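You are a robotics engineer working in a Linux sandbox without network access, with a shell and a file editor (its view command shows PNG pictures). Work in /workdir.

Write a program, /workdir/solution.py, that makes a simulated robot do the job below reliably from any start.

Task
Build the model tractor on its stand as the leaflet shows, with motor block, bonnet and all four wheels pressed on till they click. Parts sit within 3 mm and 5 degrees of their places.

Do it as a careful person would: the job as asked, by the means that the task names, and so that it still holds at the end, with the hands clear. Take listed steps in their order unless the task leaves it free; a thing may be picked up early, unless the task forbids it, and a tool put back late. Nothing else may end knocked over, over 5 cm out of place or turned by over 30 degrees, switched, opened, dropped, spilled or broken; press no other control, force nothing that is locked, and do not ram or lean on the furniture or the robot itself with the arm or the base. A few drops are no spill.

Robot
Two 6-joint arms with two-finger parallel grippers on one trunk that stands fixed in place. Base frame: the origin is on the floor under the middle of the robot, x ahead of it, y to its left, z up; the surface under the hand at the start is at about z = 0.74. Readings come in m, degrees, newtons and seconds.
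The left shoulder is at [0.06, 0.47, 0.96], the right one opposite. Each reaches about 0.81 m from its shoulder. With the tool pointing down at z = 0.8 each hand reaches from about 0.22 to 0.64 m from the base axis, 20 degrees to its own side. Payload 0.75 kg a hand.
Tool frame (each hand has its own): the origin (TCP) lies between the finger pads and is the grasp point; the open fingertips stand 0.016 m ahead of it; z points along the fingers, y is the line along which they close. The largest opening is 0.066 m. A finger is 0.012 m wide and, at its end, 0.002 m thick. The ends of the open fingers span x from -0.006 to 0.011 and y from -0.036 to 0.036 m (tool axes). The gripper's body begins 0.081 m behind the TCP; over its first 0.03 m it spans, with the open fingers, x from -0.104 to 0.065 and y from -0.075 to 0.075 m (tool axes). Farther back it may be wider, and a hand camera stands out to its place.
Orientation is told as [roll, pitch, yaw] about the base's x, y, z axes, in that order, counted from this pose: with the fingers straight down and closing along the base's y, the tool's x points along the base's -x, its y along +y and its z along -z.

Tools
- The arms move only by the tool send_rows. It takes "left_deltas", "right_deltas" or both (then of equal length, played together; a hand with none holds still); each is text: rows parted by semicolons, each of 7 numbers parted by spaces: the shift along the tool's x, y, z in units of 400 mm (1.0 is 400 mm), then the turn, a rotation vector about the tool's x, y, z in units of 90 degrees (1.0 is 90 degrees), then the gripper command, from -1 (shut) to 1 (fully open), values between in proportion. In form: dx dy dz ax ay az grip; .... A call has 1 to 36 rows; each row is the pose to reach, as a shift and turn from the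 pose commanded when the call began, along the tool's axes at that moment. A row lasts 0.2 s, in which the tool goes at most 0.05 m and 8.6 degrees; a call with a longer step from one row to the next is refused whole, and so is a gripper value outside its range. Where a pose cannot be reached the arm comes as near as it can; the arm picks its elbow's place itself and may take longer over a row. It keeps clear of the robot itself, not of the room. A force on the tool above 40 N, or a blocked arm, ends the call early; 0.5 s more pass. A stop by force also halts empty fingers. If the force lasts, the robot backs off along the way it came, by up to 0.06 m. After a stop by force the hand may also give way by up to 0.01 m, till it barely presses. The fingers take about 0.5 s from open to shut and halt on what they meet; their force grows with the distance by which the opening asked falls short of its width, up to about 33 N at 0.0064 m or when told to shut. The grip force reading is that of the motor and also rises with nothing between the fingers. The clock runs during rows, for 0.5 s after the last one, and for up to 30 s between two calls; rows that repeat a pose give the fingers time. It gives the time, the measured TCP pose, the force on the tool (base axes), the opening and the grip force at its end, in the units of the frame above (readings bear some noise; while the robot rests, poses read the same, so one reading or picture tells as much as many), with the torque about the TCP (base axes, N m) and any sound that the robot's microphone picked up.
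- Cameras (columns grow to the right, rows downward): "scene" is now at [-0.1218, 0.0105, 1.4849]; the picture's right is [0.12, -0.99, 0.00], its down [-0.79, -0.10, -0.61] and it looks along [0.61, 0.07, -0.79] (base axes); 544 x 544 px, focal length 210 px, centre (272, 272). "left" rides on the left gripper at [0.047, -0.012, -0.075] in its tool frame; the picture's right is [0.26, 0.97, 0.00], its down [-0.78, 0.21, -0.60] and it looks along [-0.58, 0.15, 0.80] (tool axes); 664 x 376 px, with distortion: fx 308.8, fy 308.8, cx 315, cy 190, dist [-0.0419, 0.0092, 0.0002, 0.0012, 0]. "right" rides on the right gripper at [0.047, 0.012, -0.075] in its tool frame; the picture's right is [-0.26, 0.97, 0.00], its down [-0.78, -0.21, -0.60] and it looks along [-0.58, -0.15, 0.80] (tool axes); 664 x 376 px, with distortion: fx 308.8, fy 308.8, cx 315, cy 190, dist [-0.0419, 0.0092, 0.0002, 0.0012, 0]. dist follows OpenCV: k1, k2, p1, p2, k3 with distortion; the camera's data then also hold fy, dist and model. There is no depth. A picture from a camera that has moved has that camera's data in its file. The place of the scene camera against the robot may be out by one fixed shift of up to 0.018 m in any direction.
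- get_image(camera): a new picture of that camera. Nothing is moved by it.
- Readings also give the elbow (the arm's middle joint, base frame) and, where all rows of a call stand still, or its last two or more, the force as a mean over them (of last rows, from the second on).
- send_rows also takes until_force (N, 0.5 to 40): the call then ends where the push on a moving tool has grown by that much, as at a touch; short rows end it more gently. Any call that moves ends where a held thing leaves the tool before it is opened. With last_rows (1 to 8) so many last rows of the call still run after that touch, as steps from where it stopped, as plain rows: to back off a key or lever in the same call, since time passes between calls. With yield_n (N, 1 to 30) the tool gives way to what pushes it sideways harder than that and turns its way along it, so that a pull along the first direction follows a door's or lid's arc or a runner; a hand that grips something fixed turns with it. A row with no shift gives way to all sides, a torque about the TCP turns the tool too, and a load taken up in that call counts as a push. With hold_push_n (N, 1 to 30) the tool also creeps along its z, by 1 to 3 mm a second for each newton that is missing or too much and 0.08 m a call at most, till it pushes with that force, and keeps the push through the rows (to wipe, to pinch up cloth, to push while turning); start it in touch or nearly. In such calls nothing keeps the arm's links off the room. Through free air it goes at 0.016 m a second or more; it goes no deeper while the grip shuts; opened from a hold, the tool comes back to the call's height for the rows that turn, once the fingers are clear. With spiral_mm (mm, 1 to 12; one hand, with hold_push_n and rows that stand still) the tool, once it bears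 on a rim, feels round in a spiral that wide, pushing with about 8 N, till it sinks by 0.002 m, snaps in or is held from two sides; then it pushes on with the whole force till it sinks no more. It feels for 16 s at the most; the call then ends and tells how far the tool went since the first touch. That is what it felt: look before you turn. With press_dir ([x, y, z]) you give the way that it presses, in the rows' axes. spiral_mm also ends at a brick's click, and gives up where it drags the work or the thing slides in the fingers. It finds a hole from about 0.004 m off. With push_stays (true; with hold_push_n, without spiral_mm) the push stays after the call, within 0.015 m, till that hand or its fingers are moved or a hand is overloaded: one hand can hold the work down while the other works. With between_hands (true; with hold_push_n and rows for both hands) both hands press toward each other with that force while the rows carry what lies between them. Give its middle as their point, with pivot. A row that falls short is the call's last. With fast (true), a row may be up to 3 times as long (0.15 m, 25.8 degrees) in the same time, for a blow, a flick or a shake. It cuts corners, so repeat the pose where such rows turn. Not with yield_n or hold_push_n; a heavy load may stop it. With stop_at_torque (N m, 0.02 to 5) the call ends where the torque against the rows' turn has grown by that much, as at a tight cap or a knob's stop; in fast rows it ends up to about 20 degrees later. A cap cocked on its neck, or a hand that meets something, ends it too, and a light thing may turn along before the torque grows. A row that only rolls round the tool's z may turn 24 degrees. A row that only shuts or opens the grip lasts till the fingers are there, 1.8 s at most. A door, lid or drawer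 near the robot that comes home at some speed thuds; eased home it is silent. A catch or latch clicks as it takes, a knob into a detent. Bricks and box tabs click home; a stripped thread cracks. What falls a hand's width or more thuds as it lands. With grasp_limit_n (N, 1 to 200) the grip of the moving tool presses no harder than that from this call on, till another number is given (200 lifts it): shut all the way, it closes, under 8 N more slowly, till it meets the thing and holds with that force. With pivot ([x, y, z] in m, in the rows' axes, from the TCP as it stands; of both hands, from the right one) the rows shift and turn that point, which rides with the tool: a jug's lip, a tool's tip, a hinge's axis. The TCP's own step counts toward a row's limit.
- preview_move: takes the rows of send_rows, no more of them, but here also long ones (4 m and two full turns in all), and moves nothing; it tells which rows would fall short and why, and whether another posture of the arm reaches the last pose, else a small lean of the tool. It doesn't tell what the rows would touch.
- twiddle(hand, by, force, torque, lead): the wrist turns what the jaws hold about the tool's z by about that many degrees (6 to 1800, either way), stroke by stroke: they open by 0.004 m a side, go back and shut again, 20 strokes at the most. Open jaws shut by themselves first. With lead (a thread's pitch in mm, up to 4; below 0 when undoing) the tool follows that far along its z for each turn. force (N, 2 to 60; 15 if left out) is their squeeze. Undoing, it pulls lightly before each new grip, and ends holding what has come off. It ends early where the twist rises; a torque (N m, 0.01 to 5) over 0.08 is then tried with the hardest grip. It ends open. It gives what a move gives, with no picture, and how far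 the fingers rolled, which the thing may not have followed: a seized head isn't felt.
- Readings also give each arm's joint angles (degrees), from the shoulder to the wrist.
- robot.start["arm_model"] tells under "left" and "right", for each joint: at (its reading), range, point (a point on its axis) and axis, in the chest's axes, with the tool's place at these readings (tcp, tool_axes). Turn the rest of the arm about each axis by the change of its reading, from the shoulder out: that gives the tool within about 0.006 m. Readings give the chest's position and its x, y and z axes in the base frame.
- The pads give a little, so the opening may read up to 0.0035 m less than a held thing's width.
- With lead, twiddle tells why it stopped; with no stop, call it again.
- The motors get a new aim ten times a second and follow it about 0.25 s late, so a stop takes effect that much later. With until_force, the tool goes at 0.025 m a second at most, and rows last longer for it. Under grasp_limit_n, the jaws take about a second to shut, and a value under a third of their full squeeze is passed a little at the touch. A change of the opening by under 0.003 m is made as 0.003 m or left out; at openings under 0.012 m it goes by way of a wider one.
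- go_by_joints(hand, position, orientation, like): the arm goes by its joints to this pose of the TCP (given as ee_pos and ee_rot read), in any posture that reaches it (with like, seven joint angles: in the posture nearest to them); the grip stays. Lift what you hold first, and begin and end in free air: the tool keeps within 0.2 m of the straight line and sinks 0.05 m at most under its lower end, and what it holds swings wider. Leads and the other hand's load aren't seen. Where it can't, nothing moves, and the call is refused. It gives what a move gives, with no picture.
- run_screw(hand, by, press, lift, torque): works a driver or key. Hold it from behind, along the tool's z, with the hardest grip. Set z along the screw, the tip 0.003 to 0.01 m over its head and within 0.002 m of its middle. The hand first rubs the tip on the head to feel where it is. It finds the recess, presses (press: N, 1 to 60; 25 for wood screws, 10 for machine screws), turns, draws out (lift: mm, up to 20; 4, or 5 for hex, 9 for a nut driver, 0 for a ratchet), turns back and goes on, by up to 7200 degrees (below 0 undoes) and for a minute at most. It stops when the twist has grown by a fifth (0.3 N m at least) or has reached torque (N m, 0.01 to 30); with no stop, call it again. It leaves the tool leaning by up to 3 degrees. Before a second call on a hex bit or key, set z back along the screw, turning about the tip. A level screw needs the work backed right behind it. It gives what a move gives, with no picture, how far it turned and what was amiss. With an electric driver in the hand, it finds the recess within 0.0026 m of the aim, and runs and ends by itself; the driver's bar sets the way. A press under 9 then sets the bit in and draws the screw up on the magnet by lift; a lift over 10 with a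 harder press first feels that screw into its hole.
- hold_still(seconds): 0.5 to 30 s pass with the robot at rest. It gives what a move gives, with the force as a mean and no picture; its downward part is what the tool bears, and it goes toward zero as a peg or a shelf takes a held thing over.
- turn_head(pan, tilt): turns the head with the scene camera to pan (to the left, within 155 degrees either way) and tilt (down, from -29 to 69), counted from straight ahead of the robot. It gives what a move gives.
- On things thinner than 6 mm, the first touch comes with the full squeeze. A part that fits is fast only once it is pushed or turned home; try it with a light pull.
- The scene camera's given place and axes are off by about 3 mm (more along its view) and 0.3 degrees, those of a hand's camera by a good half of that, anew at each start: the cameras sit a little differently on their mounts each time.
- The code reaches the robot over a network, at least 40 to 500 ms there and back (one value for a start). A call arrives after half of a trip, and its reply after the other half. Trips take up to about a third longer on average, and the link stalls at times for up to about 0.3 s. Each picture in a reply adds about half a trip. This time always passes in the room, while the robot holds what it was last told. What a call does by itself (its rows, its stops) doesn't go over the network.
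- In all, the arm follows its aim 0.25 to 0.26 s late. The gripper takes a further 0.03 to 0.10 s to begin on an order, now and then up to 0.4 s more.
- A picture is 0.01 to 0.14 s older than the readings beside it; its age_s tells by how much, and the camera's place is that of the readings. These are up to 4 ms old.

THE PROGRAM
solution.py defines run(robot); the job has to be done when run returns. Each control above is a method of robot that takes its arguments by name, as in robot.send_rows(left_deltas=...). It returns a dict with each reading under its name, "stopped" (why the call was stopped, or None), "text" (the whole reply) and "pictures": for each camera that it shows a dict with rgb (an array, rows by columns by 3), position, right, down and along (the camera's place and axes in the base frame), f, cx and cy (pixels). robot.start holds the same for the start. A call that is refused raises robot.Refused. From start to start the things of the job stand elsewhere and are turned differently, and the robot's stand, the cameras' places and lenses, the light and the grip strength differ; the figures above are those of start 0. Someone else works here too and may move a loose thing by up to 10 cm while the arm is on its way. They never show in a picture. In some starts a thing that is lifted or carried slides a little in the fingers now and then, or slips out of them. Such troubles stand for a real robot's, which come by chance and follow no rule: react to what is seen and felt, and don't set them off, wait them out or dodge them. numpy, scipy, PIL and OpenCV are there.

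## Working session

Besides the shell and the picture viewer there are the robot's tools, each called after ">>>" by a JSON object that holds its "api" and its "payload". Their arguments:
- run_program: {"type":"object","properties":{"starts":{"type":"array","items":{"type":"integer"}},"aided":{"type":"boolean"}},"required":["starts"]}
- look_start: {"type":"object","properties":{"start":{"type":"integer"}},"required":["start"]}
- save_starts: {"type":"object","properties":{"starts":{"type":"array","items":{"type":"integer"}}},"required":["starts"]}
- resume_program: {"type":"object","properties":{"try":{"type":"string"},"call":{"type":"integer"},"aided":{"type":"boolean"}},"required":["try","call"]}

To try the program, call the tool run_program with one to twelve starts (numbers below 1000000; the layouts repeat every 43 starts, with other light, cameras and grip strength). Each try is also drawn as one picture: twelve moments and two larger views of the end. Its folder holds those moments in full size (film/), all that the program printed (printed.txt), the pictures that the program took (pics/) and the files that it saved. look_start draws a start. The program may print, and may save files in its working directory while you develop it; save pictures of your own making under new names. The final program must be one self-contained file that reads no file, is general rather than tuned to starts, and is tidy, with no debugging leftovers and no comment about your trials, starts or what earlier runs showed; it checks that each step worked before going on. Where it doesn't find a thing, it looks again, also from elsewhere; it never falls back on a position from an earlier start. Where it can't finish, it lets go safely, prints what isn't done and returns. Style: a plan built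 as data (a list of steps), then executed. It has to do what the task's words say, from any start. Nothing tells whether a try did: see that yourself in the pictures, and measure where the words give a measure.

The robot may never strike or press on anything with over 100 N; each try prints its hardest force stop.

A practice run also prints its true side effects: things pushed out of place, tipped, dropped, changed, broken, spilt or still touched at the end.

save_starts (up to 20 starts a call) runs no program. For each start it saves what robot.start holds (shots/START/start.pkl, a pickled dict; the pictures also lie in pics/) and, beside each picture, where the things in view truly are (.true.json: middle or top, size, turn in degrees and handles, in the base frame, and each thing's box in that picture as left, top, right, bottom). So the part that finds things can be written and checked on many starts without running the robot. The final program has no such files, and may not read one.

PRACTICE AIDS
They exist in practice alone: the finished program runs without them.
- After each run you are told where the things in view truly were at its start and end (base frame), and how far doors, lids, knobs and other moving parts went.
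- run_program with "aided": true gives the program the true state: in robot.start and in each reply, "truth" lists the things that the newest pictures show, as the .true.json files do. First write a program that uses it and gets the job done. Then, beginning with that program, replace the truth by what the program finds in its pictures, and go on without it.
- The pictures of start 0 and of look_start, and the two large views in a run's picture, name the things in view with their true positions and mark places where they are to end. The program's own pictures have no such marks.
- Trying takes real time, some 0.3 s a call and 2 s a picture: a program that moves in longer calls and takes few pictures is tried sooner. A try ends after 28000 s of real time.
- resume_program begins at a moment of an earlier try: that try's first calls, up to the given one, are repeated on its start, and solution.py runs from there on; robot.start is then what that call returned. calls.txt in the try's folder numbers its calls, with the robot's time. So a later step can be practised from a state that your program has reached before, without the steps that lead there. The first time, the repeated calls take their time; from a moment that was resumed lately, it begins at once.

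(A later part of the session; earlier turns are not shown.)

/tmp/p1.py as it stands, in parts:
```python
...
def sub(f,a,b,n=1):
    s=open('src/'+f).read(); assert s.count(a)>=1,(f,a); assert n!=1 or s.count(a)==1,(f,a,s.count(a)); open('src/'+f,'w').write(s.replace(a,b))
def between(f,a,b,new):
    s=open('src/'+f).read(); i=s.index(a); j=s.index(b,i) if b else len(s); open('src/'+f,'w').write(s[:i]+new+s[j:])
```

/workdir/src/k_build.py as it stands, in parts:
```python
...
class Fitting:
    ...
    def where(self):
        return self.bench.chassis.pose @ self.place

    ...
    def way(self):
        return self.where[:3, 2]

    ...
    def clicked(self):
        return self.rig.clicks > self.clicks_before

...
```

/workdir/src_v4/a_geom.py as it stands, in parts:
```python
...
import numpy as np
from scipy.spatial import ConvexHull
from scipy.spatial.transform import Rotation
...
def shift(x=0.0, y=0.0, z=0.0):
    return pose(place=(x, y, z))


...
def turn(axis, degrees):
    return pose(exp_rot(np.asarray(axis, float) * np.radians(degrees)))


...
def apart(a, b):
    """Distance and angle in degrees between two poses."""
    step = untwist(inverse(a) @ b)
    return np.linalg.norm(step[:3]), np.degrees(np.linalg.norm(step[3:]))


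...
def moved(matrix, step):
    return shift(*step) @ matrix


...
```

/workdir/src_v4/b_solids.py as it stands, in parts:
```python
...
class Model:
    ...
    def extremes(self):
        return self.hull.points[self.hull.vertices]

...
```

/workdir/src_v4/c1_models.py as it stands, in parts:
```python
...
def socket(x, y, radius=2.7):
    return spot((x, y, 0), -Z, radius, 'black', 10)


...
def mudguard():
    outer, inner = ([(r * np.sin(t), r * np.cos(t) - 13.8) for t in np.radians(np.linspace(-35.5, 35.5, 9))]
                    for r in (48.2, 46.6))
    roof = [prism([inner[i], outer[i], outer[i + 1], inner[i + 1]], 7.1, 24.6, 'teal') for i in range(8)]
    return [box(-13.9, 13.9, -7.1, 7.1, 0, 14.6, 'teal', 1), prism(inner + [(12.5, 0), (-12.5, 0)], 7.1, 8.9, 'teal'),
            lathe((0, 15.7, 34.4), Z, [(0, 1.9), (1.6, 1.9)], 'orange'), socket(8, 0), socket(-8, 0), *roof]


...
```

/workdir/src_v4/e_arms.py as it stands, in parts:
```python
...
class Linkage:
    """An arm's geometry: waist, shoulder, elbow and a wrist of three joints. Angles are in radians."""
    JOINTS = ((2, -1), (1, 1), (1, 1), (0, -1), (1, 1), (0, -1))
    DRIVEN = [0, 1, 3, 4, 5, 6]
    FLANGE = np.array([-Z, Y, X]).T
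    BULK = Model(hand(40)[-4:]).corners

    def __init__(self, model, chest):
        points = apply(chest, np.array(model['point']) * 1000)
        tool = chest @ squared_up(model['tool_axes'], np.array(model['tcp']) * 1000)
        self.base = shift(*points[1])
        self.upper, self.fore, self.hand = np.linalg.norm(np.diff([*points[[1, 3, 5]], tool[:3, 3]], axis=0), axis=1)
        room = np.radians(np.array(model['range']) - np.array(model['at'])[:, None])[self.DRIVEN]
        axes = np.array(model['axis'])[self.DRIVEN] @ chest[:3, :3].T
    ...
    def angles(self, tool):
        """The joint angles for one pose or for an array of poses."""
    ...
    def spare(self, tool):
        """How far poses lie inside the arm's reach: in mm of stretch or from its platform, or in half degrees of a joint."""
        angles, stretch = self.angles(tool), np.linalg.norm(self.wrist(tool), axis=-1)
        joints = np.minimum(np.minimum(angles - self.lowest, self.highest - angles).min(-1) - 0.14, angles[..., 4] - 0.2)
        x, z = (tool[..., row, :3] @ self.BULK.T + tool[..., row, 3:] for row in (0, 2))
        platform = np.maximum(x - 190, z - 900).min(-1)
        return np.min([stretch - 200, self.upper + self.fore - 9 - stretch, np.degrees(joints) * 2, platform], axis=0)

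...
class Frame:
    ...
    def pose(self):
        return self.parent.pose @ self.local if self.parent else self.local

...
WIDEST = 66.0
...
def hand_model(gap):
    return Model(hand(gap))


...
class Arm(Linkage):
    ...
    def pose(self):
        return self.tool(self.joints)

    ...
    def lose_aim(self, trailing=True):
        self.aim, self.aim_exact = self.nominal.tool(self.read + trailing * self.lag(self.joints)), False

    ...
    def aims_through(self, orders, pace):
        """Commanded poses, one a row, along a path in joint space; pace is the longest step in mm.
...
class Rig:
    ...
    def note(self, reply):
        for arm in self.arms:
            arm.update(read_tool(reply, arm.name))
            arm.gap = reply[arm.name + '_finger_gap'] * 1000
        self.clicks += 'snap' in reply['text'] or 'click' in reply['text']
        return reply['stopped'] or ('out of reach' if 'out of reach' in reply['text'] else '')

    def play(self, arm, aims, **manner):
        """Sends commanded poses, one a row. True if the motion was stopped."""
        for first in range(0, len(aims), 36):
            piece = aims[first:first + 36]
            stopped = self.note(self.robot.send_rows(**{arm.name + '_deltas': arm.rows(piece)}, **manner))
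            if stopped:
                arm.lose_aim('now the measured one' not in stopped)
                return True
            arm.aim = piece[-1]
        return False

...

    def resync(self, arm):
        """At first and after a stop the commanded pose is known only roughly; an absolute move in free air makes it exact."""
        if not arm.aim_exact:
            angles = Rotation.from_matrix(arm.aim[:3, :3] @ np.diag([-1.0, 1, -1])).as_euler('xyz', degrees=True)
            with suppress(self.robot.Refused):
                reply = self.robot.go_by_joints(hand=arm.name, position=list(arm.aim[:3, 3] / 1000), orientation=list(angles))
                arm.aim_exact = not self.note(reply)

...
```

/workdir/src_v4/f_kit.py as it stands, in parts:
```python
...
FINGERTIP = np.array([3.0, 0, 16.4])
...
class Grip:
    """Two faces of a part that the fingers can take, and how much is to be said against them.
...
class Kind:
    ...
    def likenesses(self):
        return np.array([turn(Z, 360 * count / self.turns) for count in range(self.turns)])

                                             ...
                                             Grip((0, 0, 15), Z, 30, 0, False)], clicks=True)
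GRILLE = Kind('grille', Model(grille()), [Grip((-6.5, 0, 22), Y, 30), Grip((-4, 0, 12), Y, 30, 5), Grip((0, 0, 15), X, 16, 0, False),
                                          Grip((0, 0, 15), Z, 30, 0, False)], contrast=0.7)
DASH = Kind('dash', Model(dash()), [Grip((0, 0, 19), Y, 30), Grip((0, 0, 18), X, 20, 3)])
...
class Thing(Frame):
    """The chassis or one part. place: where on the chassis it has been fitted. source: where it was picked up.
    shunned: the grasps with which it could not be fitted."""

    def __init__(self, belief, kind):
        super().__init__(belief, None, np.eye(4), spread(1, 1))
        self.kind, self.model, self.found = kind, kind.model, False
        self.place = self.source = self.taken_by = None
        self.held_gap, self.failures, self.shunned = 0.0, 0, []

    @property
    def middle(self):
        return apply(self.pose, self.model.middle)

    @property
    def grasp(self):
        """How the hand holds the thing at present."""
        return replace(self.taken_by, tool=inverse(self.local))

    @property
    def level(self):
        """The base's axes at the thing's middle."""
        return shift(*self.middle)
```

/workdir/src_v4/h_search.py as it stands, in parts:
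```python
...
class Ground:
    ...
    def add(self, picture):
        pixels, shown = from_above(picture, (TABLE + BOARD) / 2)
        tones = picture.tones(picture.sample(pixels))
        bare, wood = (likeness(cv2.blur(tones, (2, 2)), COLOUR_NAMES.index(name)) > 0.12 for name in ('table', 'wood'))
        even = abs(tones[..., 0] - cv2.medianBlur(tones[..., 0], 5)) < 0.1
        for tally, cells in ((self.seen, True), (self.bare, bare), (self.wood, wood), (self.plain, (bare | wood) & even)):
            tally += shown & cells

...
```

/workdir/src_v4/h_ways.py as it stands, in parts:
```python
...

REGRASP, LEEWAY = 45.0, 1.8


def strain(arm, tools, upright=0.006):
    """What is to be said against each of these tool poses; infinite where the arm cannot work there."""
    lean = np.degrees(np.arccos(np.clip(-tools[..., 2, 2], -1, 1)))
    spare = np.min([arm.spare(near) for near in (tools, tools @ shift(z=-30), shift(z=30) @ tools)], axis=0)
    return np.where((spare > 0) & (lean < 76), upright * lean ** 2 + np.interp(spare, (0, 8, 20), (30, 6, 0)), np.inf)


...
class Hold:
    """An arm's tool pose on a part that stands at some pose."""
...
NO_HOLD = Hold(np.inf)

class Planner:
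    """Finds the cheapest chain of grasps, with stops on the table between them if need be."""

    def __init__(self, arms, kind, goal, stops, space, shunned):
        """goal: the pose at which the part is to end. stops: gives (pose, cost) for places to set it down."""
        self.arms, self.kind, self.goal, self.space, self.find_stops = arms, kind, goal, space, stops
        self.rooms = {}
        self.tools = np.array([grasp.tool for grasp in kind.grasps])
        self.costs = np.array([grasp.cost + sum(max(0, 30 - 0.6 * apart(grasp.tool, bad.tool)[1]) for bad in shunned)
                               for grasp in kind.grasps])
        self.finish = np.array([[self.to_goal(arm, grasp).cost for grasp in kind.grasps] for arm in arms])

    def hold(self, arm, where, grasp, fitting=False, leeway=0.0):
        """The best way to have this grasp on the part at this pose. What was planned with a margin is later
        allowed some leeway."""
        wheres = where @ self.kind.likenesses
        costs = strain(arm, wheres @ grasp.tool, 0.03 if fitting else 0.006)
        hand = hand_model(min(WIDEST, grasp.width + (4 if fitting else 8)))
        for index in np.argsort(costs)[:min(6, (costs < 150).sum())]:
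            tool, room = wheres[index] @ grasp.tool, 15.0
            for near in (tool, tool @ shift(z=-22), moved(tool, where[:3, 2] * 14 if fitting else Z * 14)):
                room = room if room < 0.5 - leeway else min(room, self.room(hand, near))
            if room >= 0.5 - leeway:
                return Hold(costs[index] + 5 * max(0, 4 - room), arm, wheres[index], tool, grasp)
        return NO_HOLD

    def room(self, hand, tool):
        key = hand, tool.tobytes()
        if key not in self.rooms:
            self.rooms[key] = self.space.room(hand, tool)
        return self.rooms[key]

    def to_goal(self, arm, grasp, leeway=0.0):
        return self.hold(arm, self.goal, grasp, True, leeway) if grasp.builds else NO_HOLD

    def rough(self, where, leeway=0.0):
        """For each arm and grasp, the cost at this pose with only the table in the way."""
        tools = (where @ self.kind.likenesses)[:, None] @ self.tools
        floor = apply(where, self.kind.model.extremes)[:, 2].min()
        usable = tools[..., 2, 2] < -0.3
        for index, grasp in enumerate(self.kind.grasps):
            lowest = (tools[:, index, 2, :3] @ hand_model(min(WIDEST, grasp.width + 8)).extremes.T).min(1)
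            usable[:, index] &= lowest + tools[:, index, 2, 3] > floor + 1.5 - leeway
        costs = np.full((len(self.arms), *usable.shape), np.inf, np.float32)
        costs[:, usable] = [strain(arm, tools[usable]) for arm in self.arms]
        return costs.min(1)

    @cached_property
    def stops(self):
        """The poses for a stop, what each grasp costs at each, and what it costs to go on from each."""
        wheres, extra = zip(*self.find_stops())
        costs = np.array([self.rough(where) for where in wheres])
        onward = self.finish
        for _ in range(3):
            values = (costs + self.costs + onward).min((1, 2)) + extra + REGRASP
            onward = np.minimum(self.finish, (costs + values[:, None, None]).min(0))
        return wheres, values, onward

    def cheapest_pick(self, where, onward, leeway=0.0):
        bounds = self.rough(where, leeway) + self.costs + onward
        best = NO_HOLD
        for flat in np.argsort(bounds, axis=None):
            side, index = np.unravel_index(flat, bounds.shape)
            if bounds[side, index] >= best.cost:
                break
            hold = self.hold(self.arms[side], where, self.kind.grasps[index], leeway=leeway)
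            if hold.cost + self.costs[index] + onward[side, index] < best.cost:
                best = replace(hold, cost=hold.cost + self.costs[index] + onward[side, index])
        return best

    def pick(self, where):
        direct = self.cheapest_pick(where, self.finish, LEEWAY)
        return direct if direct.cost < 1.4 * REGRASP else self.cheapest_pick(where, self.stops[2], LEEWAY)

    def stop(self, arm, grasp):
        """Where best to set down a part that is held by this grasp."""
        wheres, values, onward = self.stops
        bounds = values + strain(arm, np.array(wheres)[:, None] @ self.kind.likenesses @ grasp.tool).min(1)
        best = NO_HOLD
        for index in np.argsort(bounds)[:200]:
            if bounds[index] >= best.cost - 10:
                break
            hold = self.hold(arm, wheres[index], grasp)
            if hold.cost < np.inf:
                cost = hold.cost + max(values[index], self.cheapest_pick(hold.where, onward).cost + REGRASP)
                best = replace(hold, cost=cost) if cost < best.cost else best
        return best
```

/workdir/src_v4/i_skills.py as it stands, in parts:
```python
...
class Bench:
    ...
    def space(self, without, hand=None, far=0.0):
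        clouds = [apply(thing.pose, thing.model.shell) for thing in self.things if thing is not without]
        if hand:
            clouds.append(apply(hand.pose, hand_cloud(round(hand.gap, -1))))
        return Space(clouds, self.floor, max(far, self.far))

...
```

View /workdir/v/m.png

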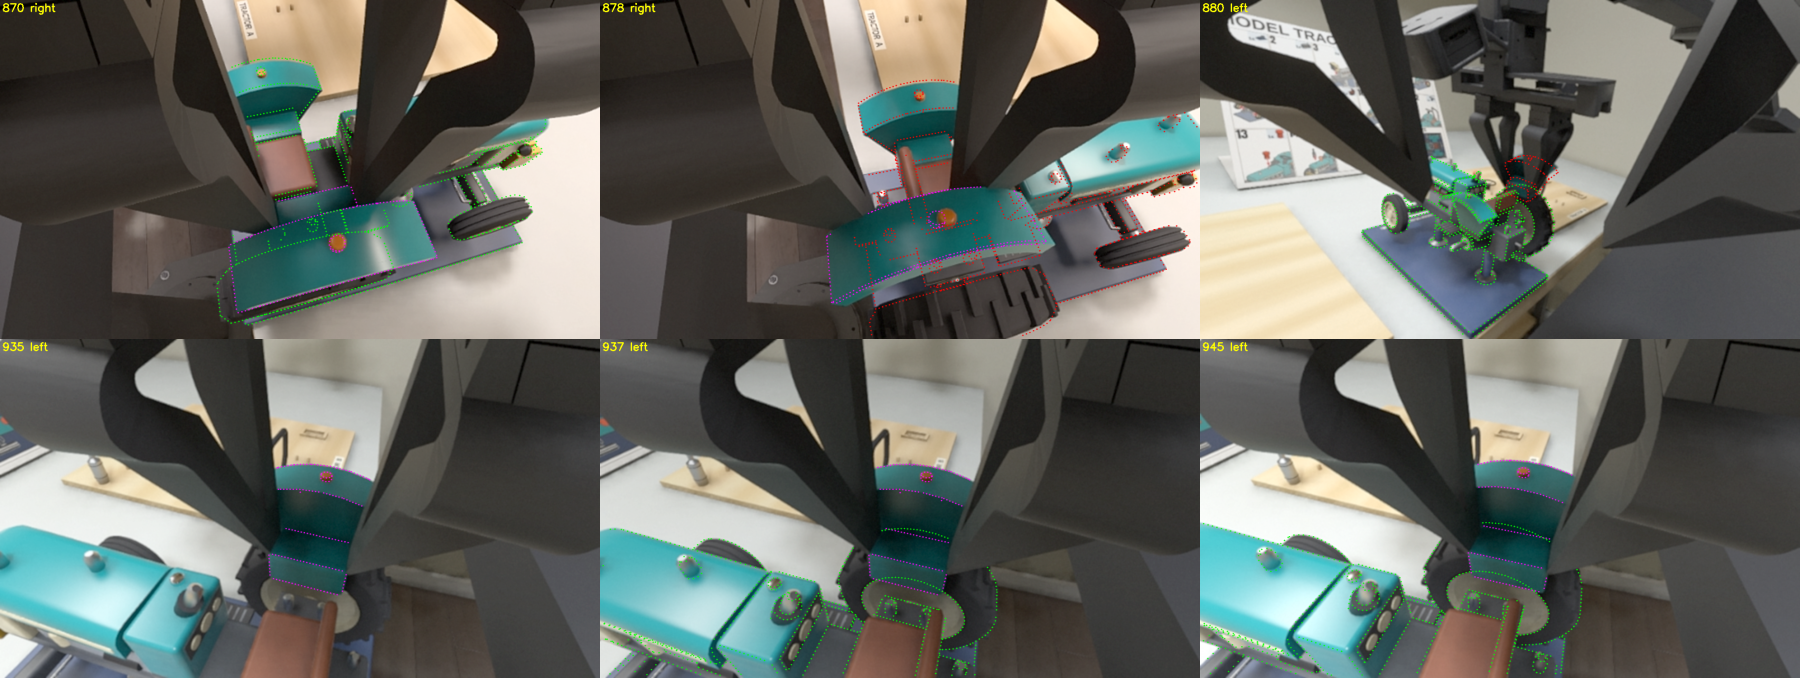

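```bash
cd /workdir; cat > /tmp/e1.py <<'E'
exec(open('/tmp/p1.py').read())
# models
sub('c1_models.py',"socket(8, 0), socket(-8, 0), *roof]","socket(8, 2.8), socket(-8, 2.8), *roof]")
sub('f_kit.py',"[Grip((-6.5, 0, 22), Y, 30), Grip((-4, 0, 12), Y, 30, 5), Grip((0, 0, 15), X, 16, 0, False),\n                                          Grip((0, 0, 15), Z, 30, 0, False)]",
 "[Grip((-6.5, 0, 22), Y, 30), Grip((-4, 0, 12), Y, 30, 5), Grip((-3, 0, 27), Y, 30, 20),\n                                          Grip((0, 0, 15), X, 16, 0, False), Grip((0, 0, 15), Z, 30, 0, False)]")
sub('f_kit.py','''    """The chassis or one part. place: where on the chassis it has been fitted. source: where it was picked up.
    shunned: the grasps with which it could not be fitted."""''','''    """The chassis or one part. place: where on the chassis it has been fitted. caught: whether it has clicked.
    source: where it was picked up. shunned: the grasps with which it could not be fitted."""''')
sub('f_kit.py',"self.kind, self.model, self.found = kind, kind.model, False","self.kind, self.model, self.found, self.caught = kind, kind.model, False, False")
sub('a_geom.py',"from scipy.spatial import ConvexHull","from scipy.sparse import csr_matrix\nfrom scipy.sparse.csgraph import dijkstra\nfrom scipy.spatial import ConvexHull")
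# arms
sub('e_arms.py',"    FLANGE = np.array([-Z, Y, X]).T\n","    MARGINS = np.radians([3, 2.5, 4, 8, 8, 8])\n    FLANGE = np.array([-Z, Y, X]).T\n")
sub('e_arms.py',"joints = np.minimum(np.minimum(angles - self.lowest, self.highest - angles).min(-1) - 0.14, angles[..., 4] - 0.2)",
 "joints = (np.minimum(angles - self.lowest, self.highest - angles) - self.MARGINS).min(-1)\n        joints = np.minimum(joints, angles[..., 4] - 0.2)")
sub('e_arms.py',"self.clicks += 'snap' in reply['text'] or 'click' in reply['text']","self.clicks += reply['text'].count('snap') + reply['text'].count('click')")
between('e_arms.py',"    def play(self","    def resync",'''    def play(self, plan, **manner):
        """Sends one arm or both through commanded poses, one a row. True if the motion was stopped."""
        for first in range(0, max(map(len, plan.values())), 36):
            pieces = {arm: aims[first:first + 36] for arm, aims in plan.items()}
            rows = {arm.name + '_deltas': arm.rows(piece) for arm, piece in pieces.items()}
            stopped = self.note(self.robot.send_rows(**rows, **manner))
            for arm, piece in pieces.items():
                arm.aim = piece[-1]
                if stopped:
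                    arm.lose_aim('now the measured one' not in stopped)
            if stopped:
                return True
        return False

    def command(self, arm, orders, pace):
        aims = arm.aims_through(orders, pace)
        return self.play({arm: aims + aims[-1:]})

    def command_together(self, orders, rows=5):
        """Takes both arms, in step with each other, a short way to their joint angles."""
        ways = {arm: np.linspace(arm.nominal.angles(arm.aim), order, rows + 1)[1:] for arm, order in orders.items()}
        return self.play({arm: [arm.nominal.tool(joints) for joints in (*way, way[-1])] for arm, way in ways.items()})

    def grip(self, arm, opening):
        arm.opening = min(opening, WIDEST)
        self.play({arm: [arm.aim]})

''')
# planner
between('h_ways.py',"REGRASP, LEEWAY","def strain",'''REGRASP, LEEWAY = 45.0, 1.8
SKEWS = [(shift(*FINGERTIP) @ turn(X, degrees) @ shift(*-FINGERTIP), 5 * abs(degrees)) for degrees in (0, 12, -12)]


''')
between('h_ways.py',"class Planner:",None,'''class Planner:
    """Finds the cheapest chain of grasps, with stops on the table between them if need be. It works on a graph whose
    nodes are the goal, each arm with each grasp, and the stops. The links between grasps and stops are at first costed
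    with only the table in the way, and are checked against the things around when a chain is to use them."""

    def __init__(self, arms, kind, goal, stops, space, shunned):
        """goal: the pose at which the part is to end. stops: gives (pose, cost) for places to set it down."""
        self.arms, self.kind, self.goal, self.space, self.find_stops = arms, kind, goal, space, stops
        self.rooms, self.checked, self.stops = {}, set(), None
        self.holders = list(itertools.product(arms, kind.grasps))
        self.costs = np.array([grasp.cost + sum(max(0, 30 - 0.6 * apart(grasp.tool, bad.tool)[1]) for bad in shunned)
                               for _, grasp in self.holders])
        self.finish = np.array([self.to_goal(arm, grasp).cost for arm, grasp in self.holders])
        self.onward = self.finish

    def hold(self, arm, where, grasp, fitting=False, leeway=0.0, skew=np.eye(4)):
        """The best way to have this grasp on the part at this pose. What was planned with a margin is later
        allowed some leeway. Fingers that come askew turn the part square as they close."""
        wheres = where @ self.kind.likenesses
        tools = wheres @ grasp.tool @ skew
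        costs = strain(arm, tools, 0.03 if fitting else 0.006)
        hand = hand_model(min(WIDEST, grasp.width + (4 if fitting else 8)))
        for index in np.argsort(costs)[:min(6, (costs < 150).sum())]:
            tool, room = tools[index], 15.0
            for near in (tool, tool @ shift(z=-22), moved(tool, where[:3, 2] * 14 if fitting else Z * 14)):
                room = room if room < 0.5 - leeway else min(room, self.room(hand, near))
            if room >= 0.5 - leeway:
                return Hold(costs[index] + 5 * max(0, 4 - room), arm, wheres[index], tool, grasp)
        return NO_HOLD

    def room(self, hand, tool):
        key = hand, tool.tobytes()
        if key not in self.rooms:
            self.rooms[key] = self.space.room(hand, tool)
        return self.rooms[key]

    def to_goal(self, arm, grasp, leeway=0.0):
        return self.hold(arm, self.goal, grasp, True, leeway) if grasp.builds else NO_HOLD

    def rough(self, where, leeway=0.0, skew=np.eye(4)):
        """For each arm with each grasp, the cost at this pose with only the table in the way."""
        usable = self.kind.clearances(tuple(where[2, :3].round(3))) > 1.5 - leeway
        likeness, grasp = np.nonzero(usable)
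        tools = (where @ self.kind.likenesses)[likeness] @ self.kind.tools[grasp] @ skew
        costs = np.full((len(self.arms), *usable.shape), np.inf)
        costs[:, usable] = [strain(arm, tools) for arm in self.arms]
        return costs.min(1).ravel()

    def link_stops(self):
        """Builds the graph; its links lead away from the goal, which is the last node."""
        if self.stops is not None:
            return
        stops = list(self.find_stops())
        self.stops = np.reshape([where for where, _ in stops], (-1, 4, 4))
        puts = np.reshape([self.rough(where) for where in self.stops], (-1, len(self.holders))) + 1
        picks = puts + self.costs + REGRASP + np.array([cost for _, cost in stops])[:, None]
        links = np.zeros((len(self.holders) + len(stops) + 1,) * 2, np.float32)
        held, resting = slice(len(self.holders)), slice(len(self.holders), -1)
        links[-1, held], links[held, resting], links[resting, held] = self.finish + 1, picks.T, puts
        self.links = csr_matrix(np.where(np.isfinite(links), links, 0))
        self.reckon()

    def reckon(self):
        self.onward, self.next = dijkstra(self.links, indices=self.links.shape[0] - 1, return_predecessors=True)

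    def proven(self, node):
        """Checks the cheapest chain from this node. False if it has turned out dearer than reckoned."""
        dearer = False
        while self.stops is not None and self.next[node] < len(self.next) - 1 and len(self.checked) < 2500:
            holder, stop = sorted((node, self.next[node]))
            if (holder, stop) not in self.checked:
                self.checked.add((holder, stop))
                arm, grasp = self.holders[holder]
                more = self.hold(arm, self.stops[stop - len(self.holders)], grasp).cost + 1 - self.links[stop, holder]
                if more > 3:
                    self.links[stop, holder] += more
                    self.links[holder, stop] += more
                    dearer = True
            node = self.next[node]
        if dearer:
            self.reckon()
        return not dearer

    def cheapest(self, bounds, nodes, find_hold):
        """The best of some first moves, each with a lower bound of its cost and the node to which it leads."""
        holds = {}
        while np.isfinite(totals := bounds + self.onward[nodes]).any():
            index = totals.argmin()
            if index not in holds:
                holds[index], bounds[index] = find_hold(index)
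            elif self.proven(nodes[index]):
                return replace(holds[index], cost=totals[index])
        return NO_HOLD

    def first_pick(self, where):
        def find_hold(index):
            (skew, cost), (arm, grasp) = SKEWS[index // len(self.holders)], self.holders[nodes[index]]
            hold = self.hold(arm, where, grasp, leeway=LEEWAY, skew=skew)
            return hold, hold.cost + cost + self.costs[nodes[index]]

        bounds = np.concatenate([self.rough(where, LEEWAY, skew) + cost + self.costs for skew, cost in SKEWS])
        nodes = np.arange(len(bounds)) % len(self.holders)
        return self.cheapest(bounds, nodes, find_hold)

    def pick(self, where):
        """How best to take the part from this pose."""
        direct = self.first_pick(where)
        if direct.cost < 1.4 * REGRASP:
            return direct
        self.link_stops()
        return self.first_pick(where)

    def stop(self, arm, grasp):
        """Where best to set down a part that is held by this grasp."""
        def find_hold(index):
            hold = self.hold(arm, self.stops[index], grasp, leeway=0.5 * LEEWAY)
            return hold, hold.cost

        self.link_stops()
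        bounds = strain(arm, self.stops[:, None] @ self.kind.likenesses @ grasp.tool).min(1)
        return self.cheapest(bounds, len(self.holders) + np.arange(len(self.stops)), find_hold)
''')
sub('f_kit.py','''    @cached_property
    def sockets(self):''','''    @cached_property
    def tools(self):
        return np.array([grasp.tool for grasp in self.grasps])

    @lru_cache(maxsize=None)
    def clearances(self, up):
        """For each likeness and grasp, how far the hand stays above the table when the part lies this way up."""
        ups = np.einsum('i,lij,gjk->lgk', up, self.likenesses[:, :3, :3], self.tools[:, :3])
        lowest = [(ups[:, index, :3] @ hand_model(min(WIDEST, grasp.width + 8)).extremes.T).min(1)
                  for index, grasp in enumerate(self.grasps)]
        return np.where(ups[..., 2] < -0.3, np.transpose(lowest) + ups[..., 3] - (self.model.extremes @ up).min(), -np.inf)

    @cached_property
    def sockets(self):''')
E
python3 /tmp/e1.py; grep -n "play(\|cheapest_pick\|\.finish" src/*.py dev/hooks*.py | cut -c1-140; sed -n 95,190p src/h_search.py; grep -n "def fit_edges" -A48 src/d_vision.py
```

```text
src/e_arms.py:321:    def play(self, plan, **manner):
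src/e_arms.py:337:        return self.play({arm: aims + aims[-1:]})
src/e_arms.py:342:        return self.play({arm: [arm.nominal.tool(joints) for joints in (*way, way[-1])] for arm, way in ways.items()})
src/e_arms.py:346:        self.play({arm: [arm.aim]})
src/h_ways.py:41:        self.finish = np.array([self.to_goal(arm, grasp).cost for arm, grasp in self.holders])
src/h_ways.py:42:        self.onward = self.finish
src/h_ways.py:87:        links[-1, held], links[held, resting], links[resting, held] = self.finish + 1, picks.T, puts
src/k_build.py:67:        self.rig.play(arm, [arm.aim] * 10, hold_push_n=4, press_dir=(-self.way @ arm.aim[:3, :3]).tolist(), **manner)
src/k_build.py:212:        hold = planner.cheapest_pick(stand.pose, planner.finish)
    def worth(picture):
        seen = apply(inverse(picture.pose), ball)
        distance = np.linalg.norm(point - picture.pose[:3, 3])
        return (picture.shows(picture.project(seen), distance + 150) & (seen[:, 2] > 0)).mean() ** 3 * 250 / distance

    return [picture for picture in sorted(pictures, key=worth)[::-1][:count] if worth(picture) > 0.08]


def socket_evidence(picture, kind, where):
    """From -1 to 1: whether the sockets that should face the camera show as dark spots."""
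    facing = -unit(apply(inverse(where), picture.pose[:3, 3]))[2]
    if facing < 0.3 or not kind.sockets:
        return 0.0

    def brightness(points, percentile):
        return np.percentile(picture.sample(picture.pixels_of(apply(where, points))[None]).mean(2), percentile) + 10

    contrasts = [np.log(brightness(middle + circle(5.5, 16), 50) / brightness(middle + circle(1.3, 8), 30))
                 for middle in kind.sockets]
    return facing * np.clip(np.mean(contrasts) / 0.3 - 1, -1, 1)


@dataclass
class Sighting:
    """A pose that may explain some pictures, and the share of its edges that they show."""
    score: float
    pose: np.ndarray
    support: float = 0.0


def ranked(sightings):
    return sorted(sightings, key=lambda sighting: -sighting.score)


class Search:
    """Seeks how a part of one kind lies near a point, in the two pictures that show that place best."""

    def __init__(self, pictures, kind, point):
        self.kind, self.model, self.point = kind, kind.model, point
        self.pictures = best_views(pictures, point, self.model.reach, 2)
        self.windows = [Window(picture, apply(inverse(picture.pose), point), 1.3 * self.model.reach + 25,
                               max(1.4, self.model.reach / 15)) for picture in self.pictures]

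    def slid(self, where):
        """Slides a pose to its best place in each picture, and puts it where those lines of sight meet."""
        middle = apply(where, self.model.middle)
        lowest = apply(where, self.model.extremes)[:, 2].min()
        weight, pull, scores = np.outer(Z, Z) * 0.08, Z * 0.08 * (middle[2] - lowest + BOARD - 4), []
        for picture, window in zip(self.pictures, self.windows):
            score, in_camera = window.match(self.model, inverse(picture.pose) @ where)
            sight = picture.pose[:3, :3] @ unit(apply(in_camera, self.model.middle))
            across = np.eye(3) - np.outer(sight, sight)
            weight, pull, scores = weight + across, pull + across @ picture.pose[:3, 3], scores + [score]
        return Sighting(np.mean(scores), moved(where, np.linalg.solve(weight, pull) - middle))

    def climbed(self, sighting):
        sighting = self.slid(sighting.pose)
        for degrees, axis in itertools.product((18, 11, 6), np.eye(3)):
            middle = shift(*apply(sighting.pose, self.model.middle))
            turned = [middle @ turn(axis, side * degrees) @ inverse(middle) @ sighting.pose for side in SIDES]
            sighting = ranked([sighting, *map(self.slid, turned)])[0]
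        return sighting

    def polished(self, where):
        """Fits a pose to the edges, and tells how well it then explains the pictures."""
        model, (main, *rest) = self.model, self.pictures
        loose, slack = (adjoint(shift(*model.middle)) @ spread(*by) @ adjoint(shift(*model.middle)).T for by in ((5, 12), (1, 1)))
        where = main.pose @ fit_edges(main, model, inverse(main.pose) @ where, loose, (8, 6, 5, 4, 3), more_pictures=rest).in_camera
        fits = [fit_edges(picture, model, inverse(picture.pose) @ where, slack, (3, 2)) for picture in self.pictures]
        scores = [Window(picture, apply(fit.in_camera, model.middle), model.reach + 5, max(0.8, model.reach / 30))
                  .match(model, fit.in_camera, slide=False)[0] for picture, fit in zip(self.pictures, fits)]
        support = sum(fit.support * fit.edges for fit in fits) / max(1, sum(fit.edges for fit in fits))
        sockets = sum(socket_evidence(picture, self.kind, picture.pose @ fit.in_camera) for picture, fit in zip(self.pictures, fits))
        upright = 1.1 if where[2, 2] > 0.85 else 1.0
        return Sighting(np.mean(scores) * (0.3 + support) * upright * (1 + 0.2 * sockets), where, support)

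    def guesses(self, count):
        """The best few of the poses in which the part can rest, turned all ways."""
        turns = [turn(Z, yaw) @ lying for lying, _ in self.kind.rests for yaw in range(0, 360, 20)] if self.pictures else []
        tries = ranked(self.slid(self.kind.standing(turned, *self.point[:2], BOARD)) for turned in self.kind.unlike(turns, 10))
        distinct = self.kind.unlike([guess.pose for guess in tries], 35)[:count]
        return [guess for guess in tries if any(guess.pose is where for where in distinct)]

    def refined(self, guesses):
        climbs = ranked(map(self.climbed, guesses))
        return ranked(self.polished(guess.pose) for guess in climbs[:3] + guesses)[0]

    def right_way_round(self, sighting):
        """Compares all the ways in which the part could fill much the same space. The best comes first."""
        for _ in range(3):
            ways = ranked([sighting] + [self.polished(sighting.pose @ flip) for flip in self.kind.flips])
            if ways[0].score < 1.05 * sighting.score:
                break
            sighting = ways[0]
        distinct = self.kind.unlike([way.pose for way in ways], 30)
        return [way for way in ways if any(way.pose is where for where in distinct)]
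183:def fit_edges(picture, model, expected, covariance, spans, start=None, others=(), more_pictures=()):
184-    """Draws the model onto the picture's edges, held toward the expected pose by the covariance."""
185-    fit = Fit(expected if start is None else start, np.zeros((6, 6)), 0.0, 0)
186-    prior = np.linalg.inv(covariance)
187-    for span in spans:
188-        matches = []
189-        for view in (picture, *more_pictures):
190-            in_view = inverse(view.pose) @ picture.pose @ fit.in_camera
191-            edges = visible_edges(view, model, in_view, others)
192-            if len(edges.points) >= 8:
193-                matches.append((*match_edges(view, edges, in_view, span), edges.trust))
194-        if not matches:
195-            return Fit(fit.in_camera, np.zeros((6, 6)), 0.0, 0)
196-        offsets, worth, jacobian, trust = map(np.concatenate, zip(*matches))
197-        worth = worth * trust
198-        pull = prior @ untwist(inverse(fit.in_camera) @ expected)
199-        step = np.zeros(6)
200-        for pass_number in range(1, 6):
201-            weights = worth / (1 + ((offsets - jacobian @ step) / max(0.8, span / pass_number)) ** 2) ** 2
202-            weights *= 2 / np.sqrt(1 + weights.sum() / 4)
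203-            information = (jacobian.T * weights) @ jacobian
204-            step = np.linalg.solve(information + prior + spread(0.1, 60), (jacobian.T * weights) @ offsets + pull)
205-        found = worth * np.exp(-(offsets - jacobian @ step) ** 2 / 1.5)
206-        fit = Fit(fit.in_camera @ twist(step), information, found.sum() / trust.sum(), len(worth))
207-    return fit
208-
209-
210-# ---------------------------------------------------------------- searching a picture
211-
212-
213-def edge_field(image, scale):
214-    """Edge strength from 0 to 1 as a vector at twice the edge's angle."""
215-    across, down = (cv2.Sobel(image, cv2.CV_32F, dx, 1 - dx, scale=0.25) for dx in (1, 0))
216-    strength = (across * across + down * down).sum(2) + scale ** 2
217-    return np.dstack([(across * across - down * down).sum(2), 2 * (across * down).sum(2)]) / strength[..., None]
218-
219-
220-class Window:
221-    """The picture round one line of sight, as evidence for each colour and for edges."""
222-
223-    def __init__(self, picture, centre, half_width, cell):
224-        self.axes, self.cell = swing(Z, unit(centre)), float(cell)
225-        self.half, self.pitch = int(half_width / cell), cell / np.linalg.norm(centre)
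226-        steps = np.arange(-self.half, self.half + 1) * self.pitch
227-        self.rays = apply(self.axes, unit(np.dstack([*np.meshgrid(steps, steps), np.ones((len(steps),) * 2)])))
228-        pixels = picture.project(self.rays * 1000)
229-        blurred = cv2.GaussianBlur(picture.rgb, (0, 0), max(0.5, 0.45 * self.pitch * picture.focal))
230-        rgb = cv2.remap(blurred, pixels.astype(np.float32), None, cv2.INTER_LINEAR)
231-        shown = cv2.erode(picture.shows(pixels, np.linalg.norm(centre) + 150).astype(np.float32), None)[..., None]
```

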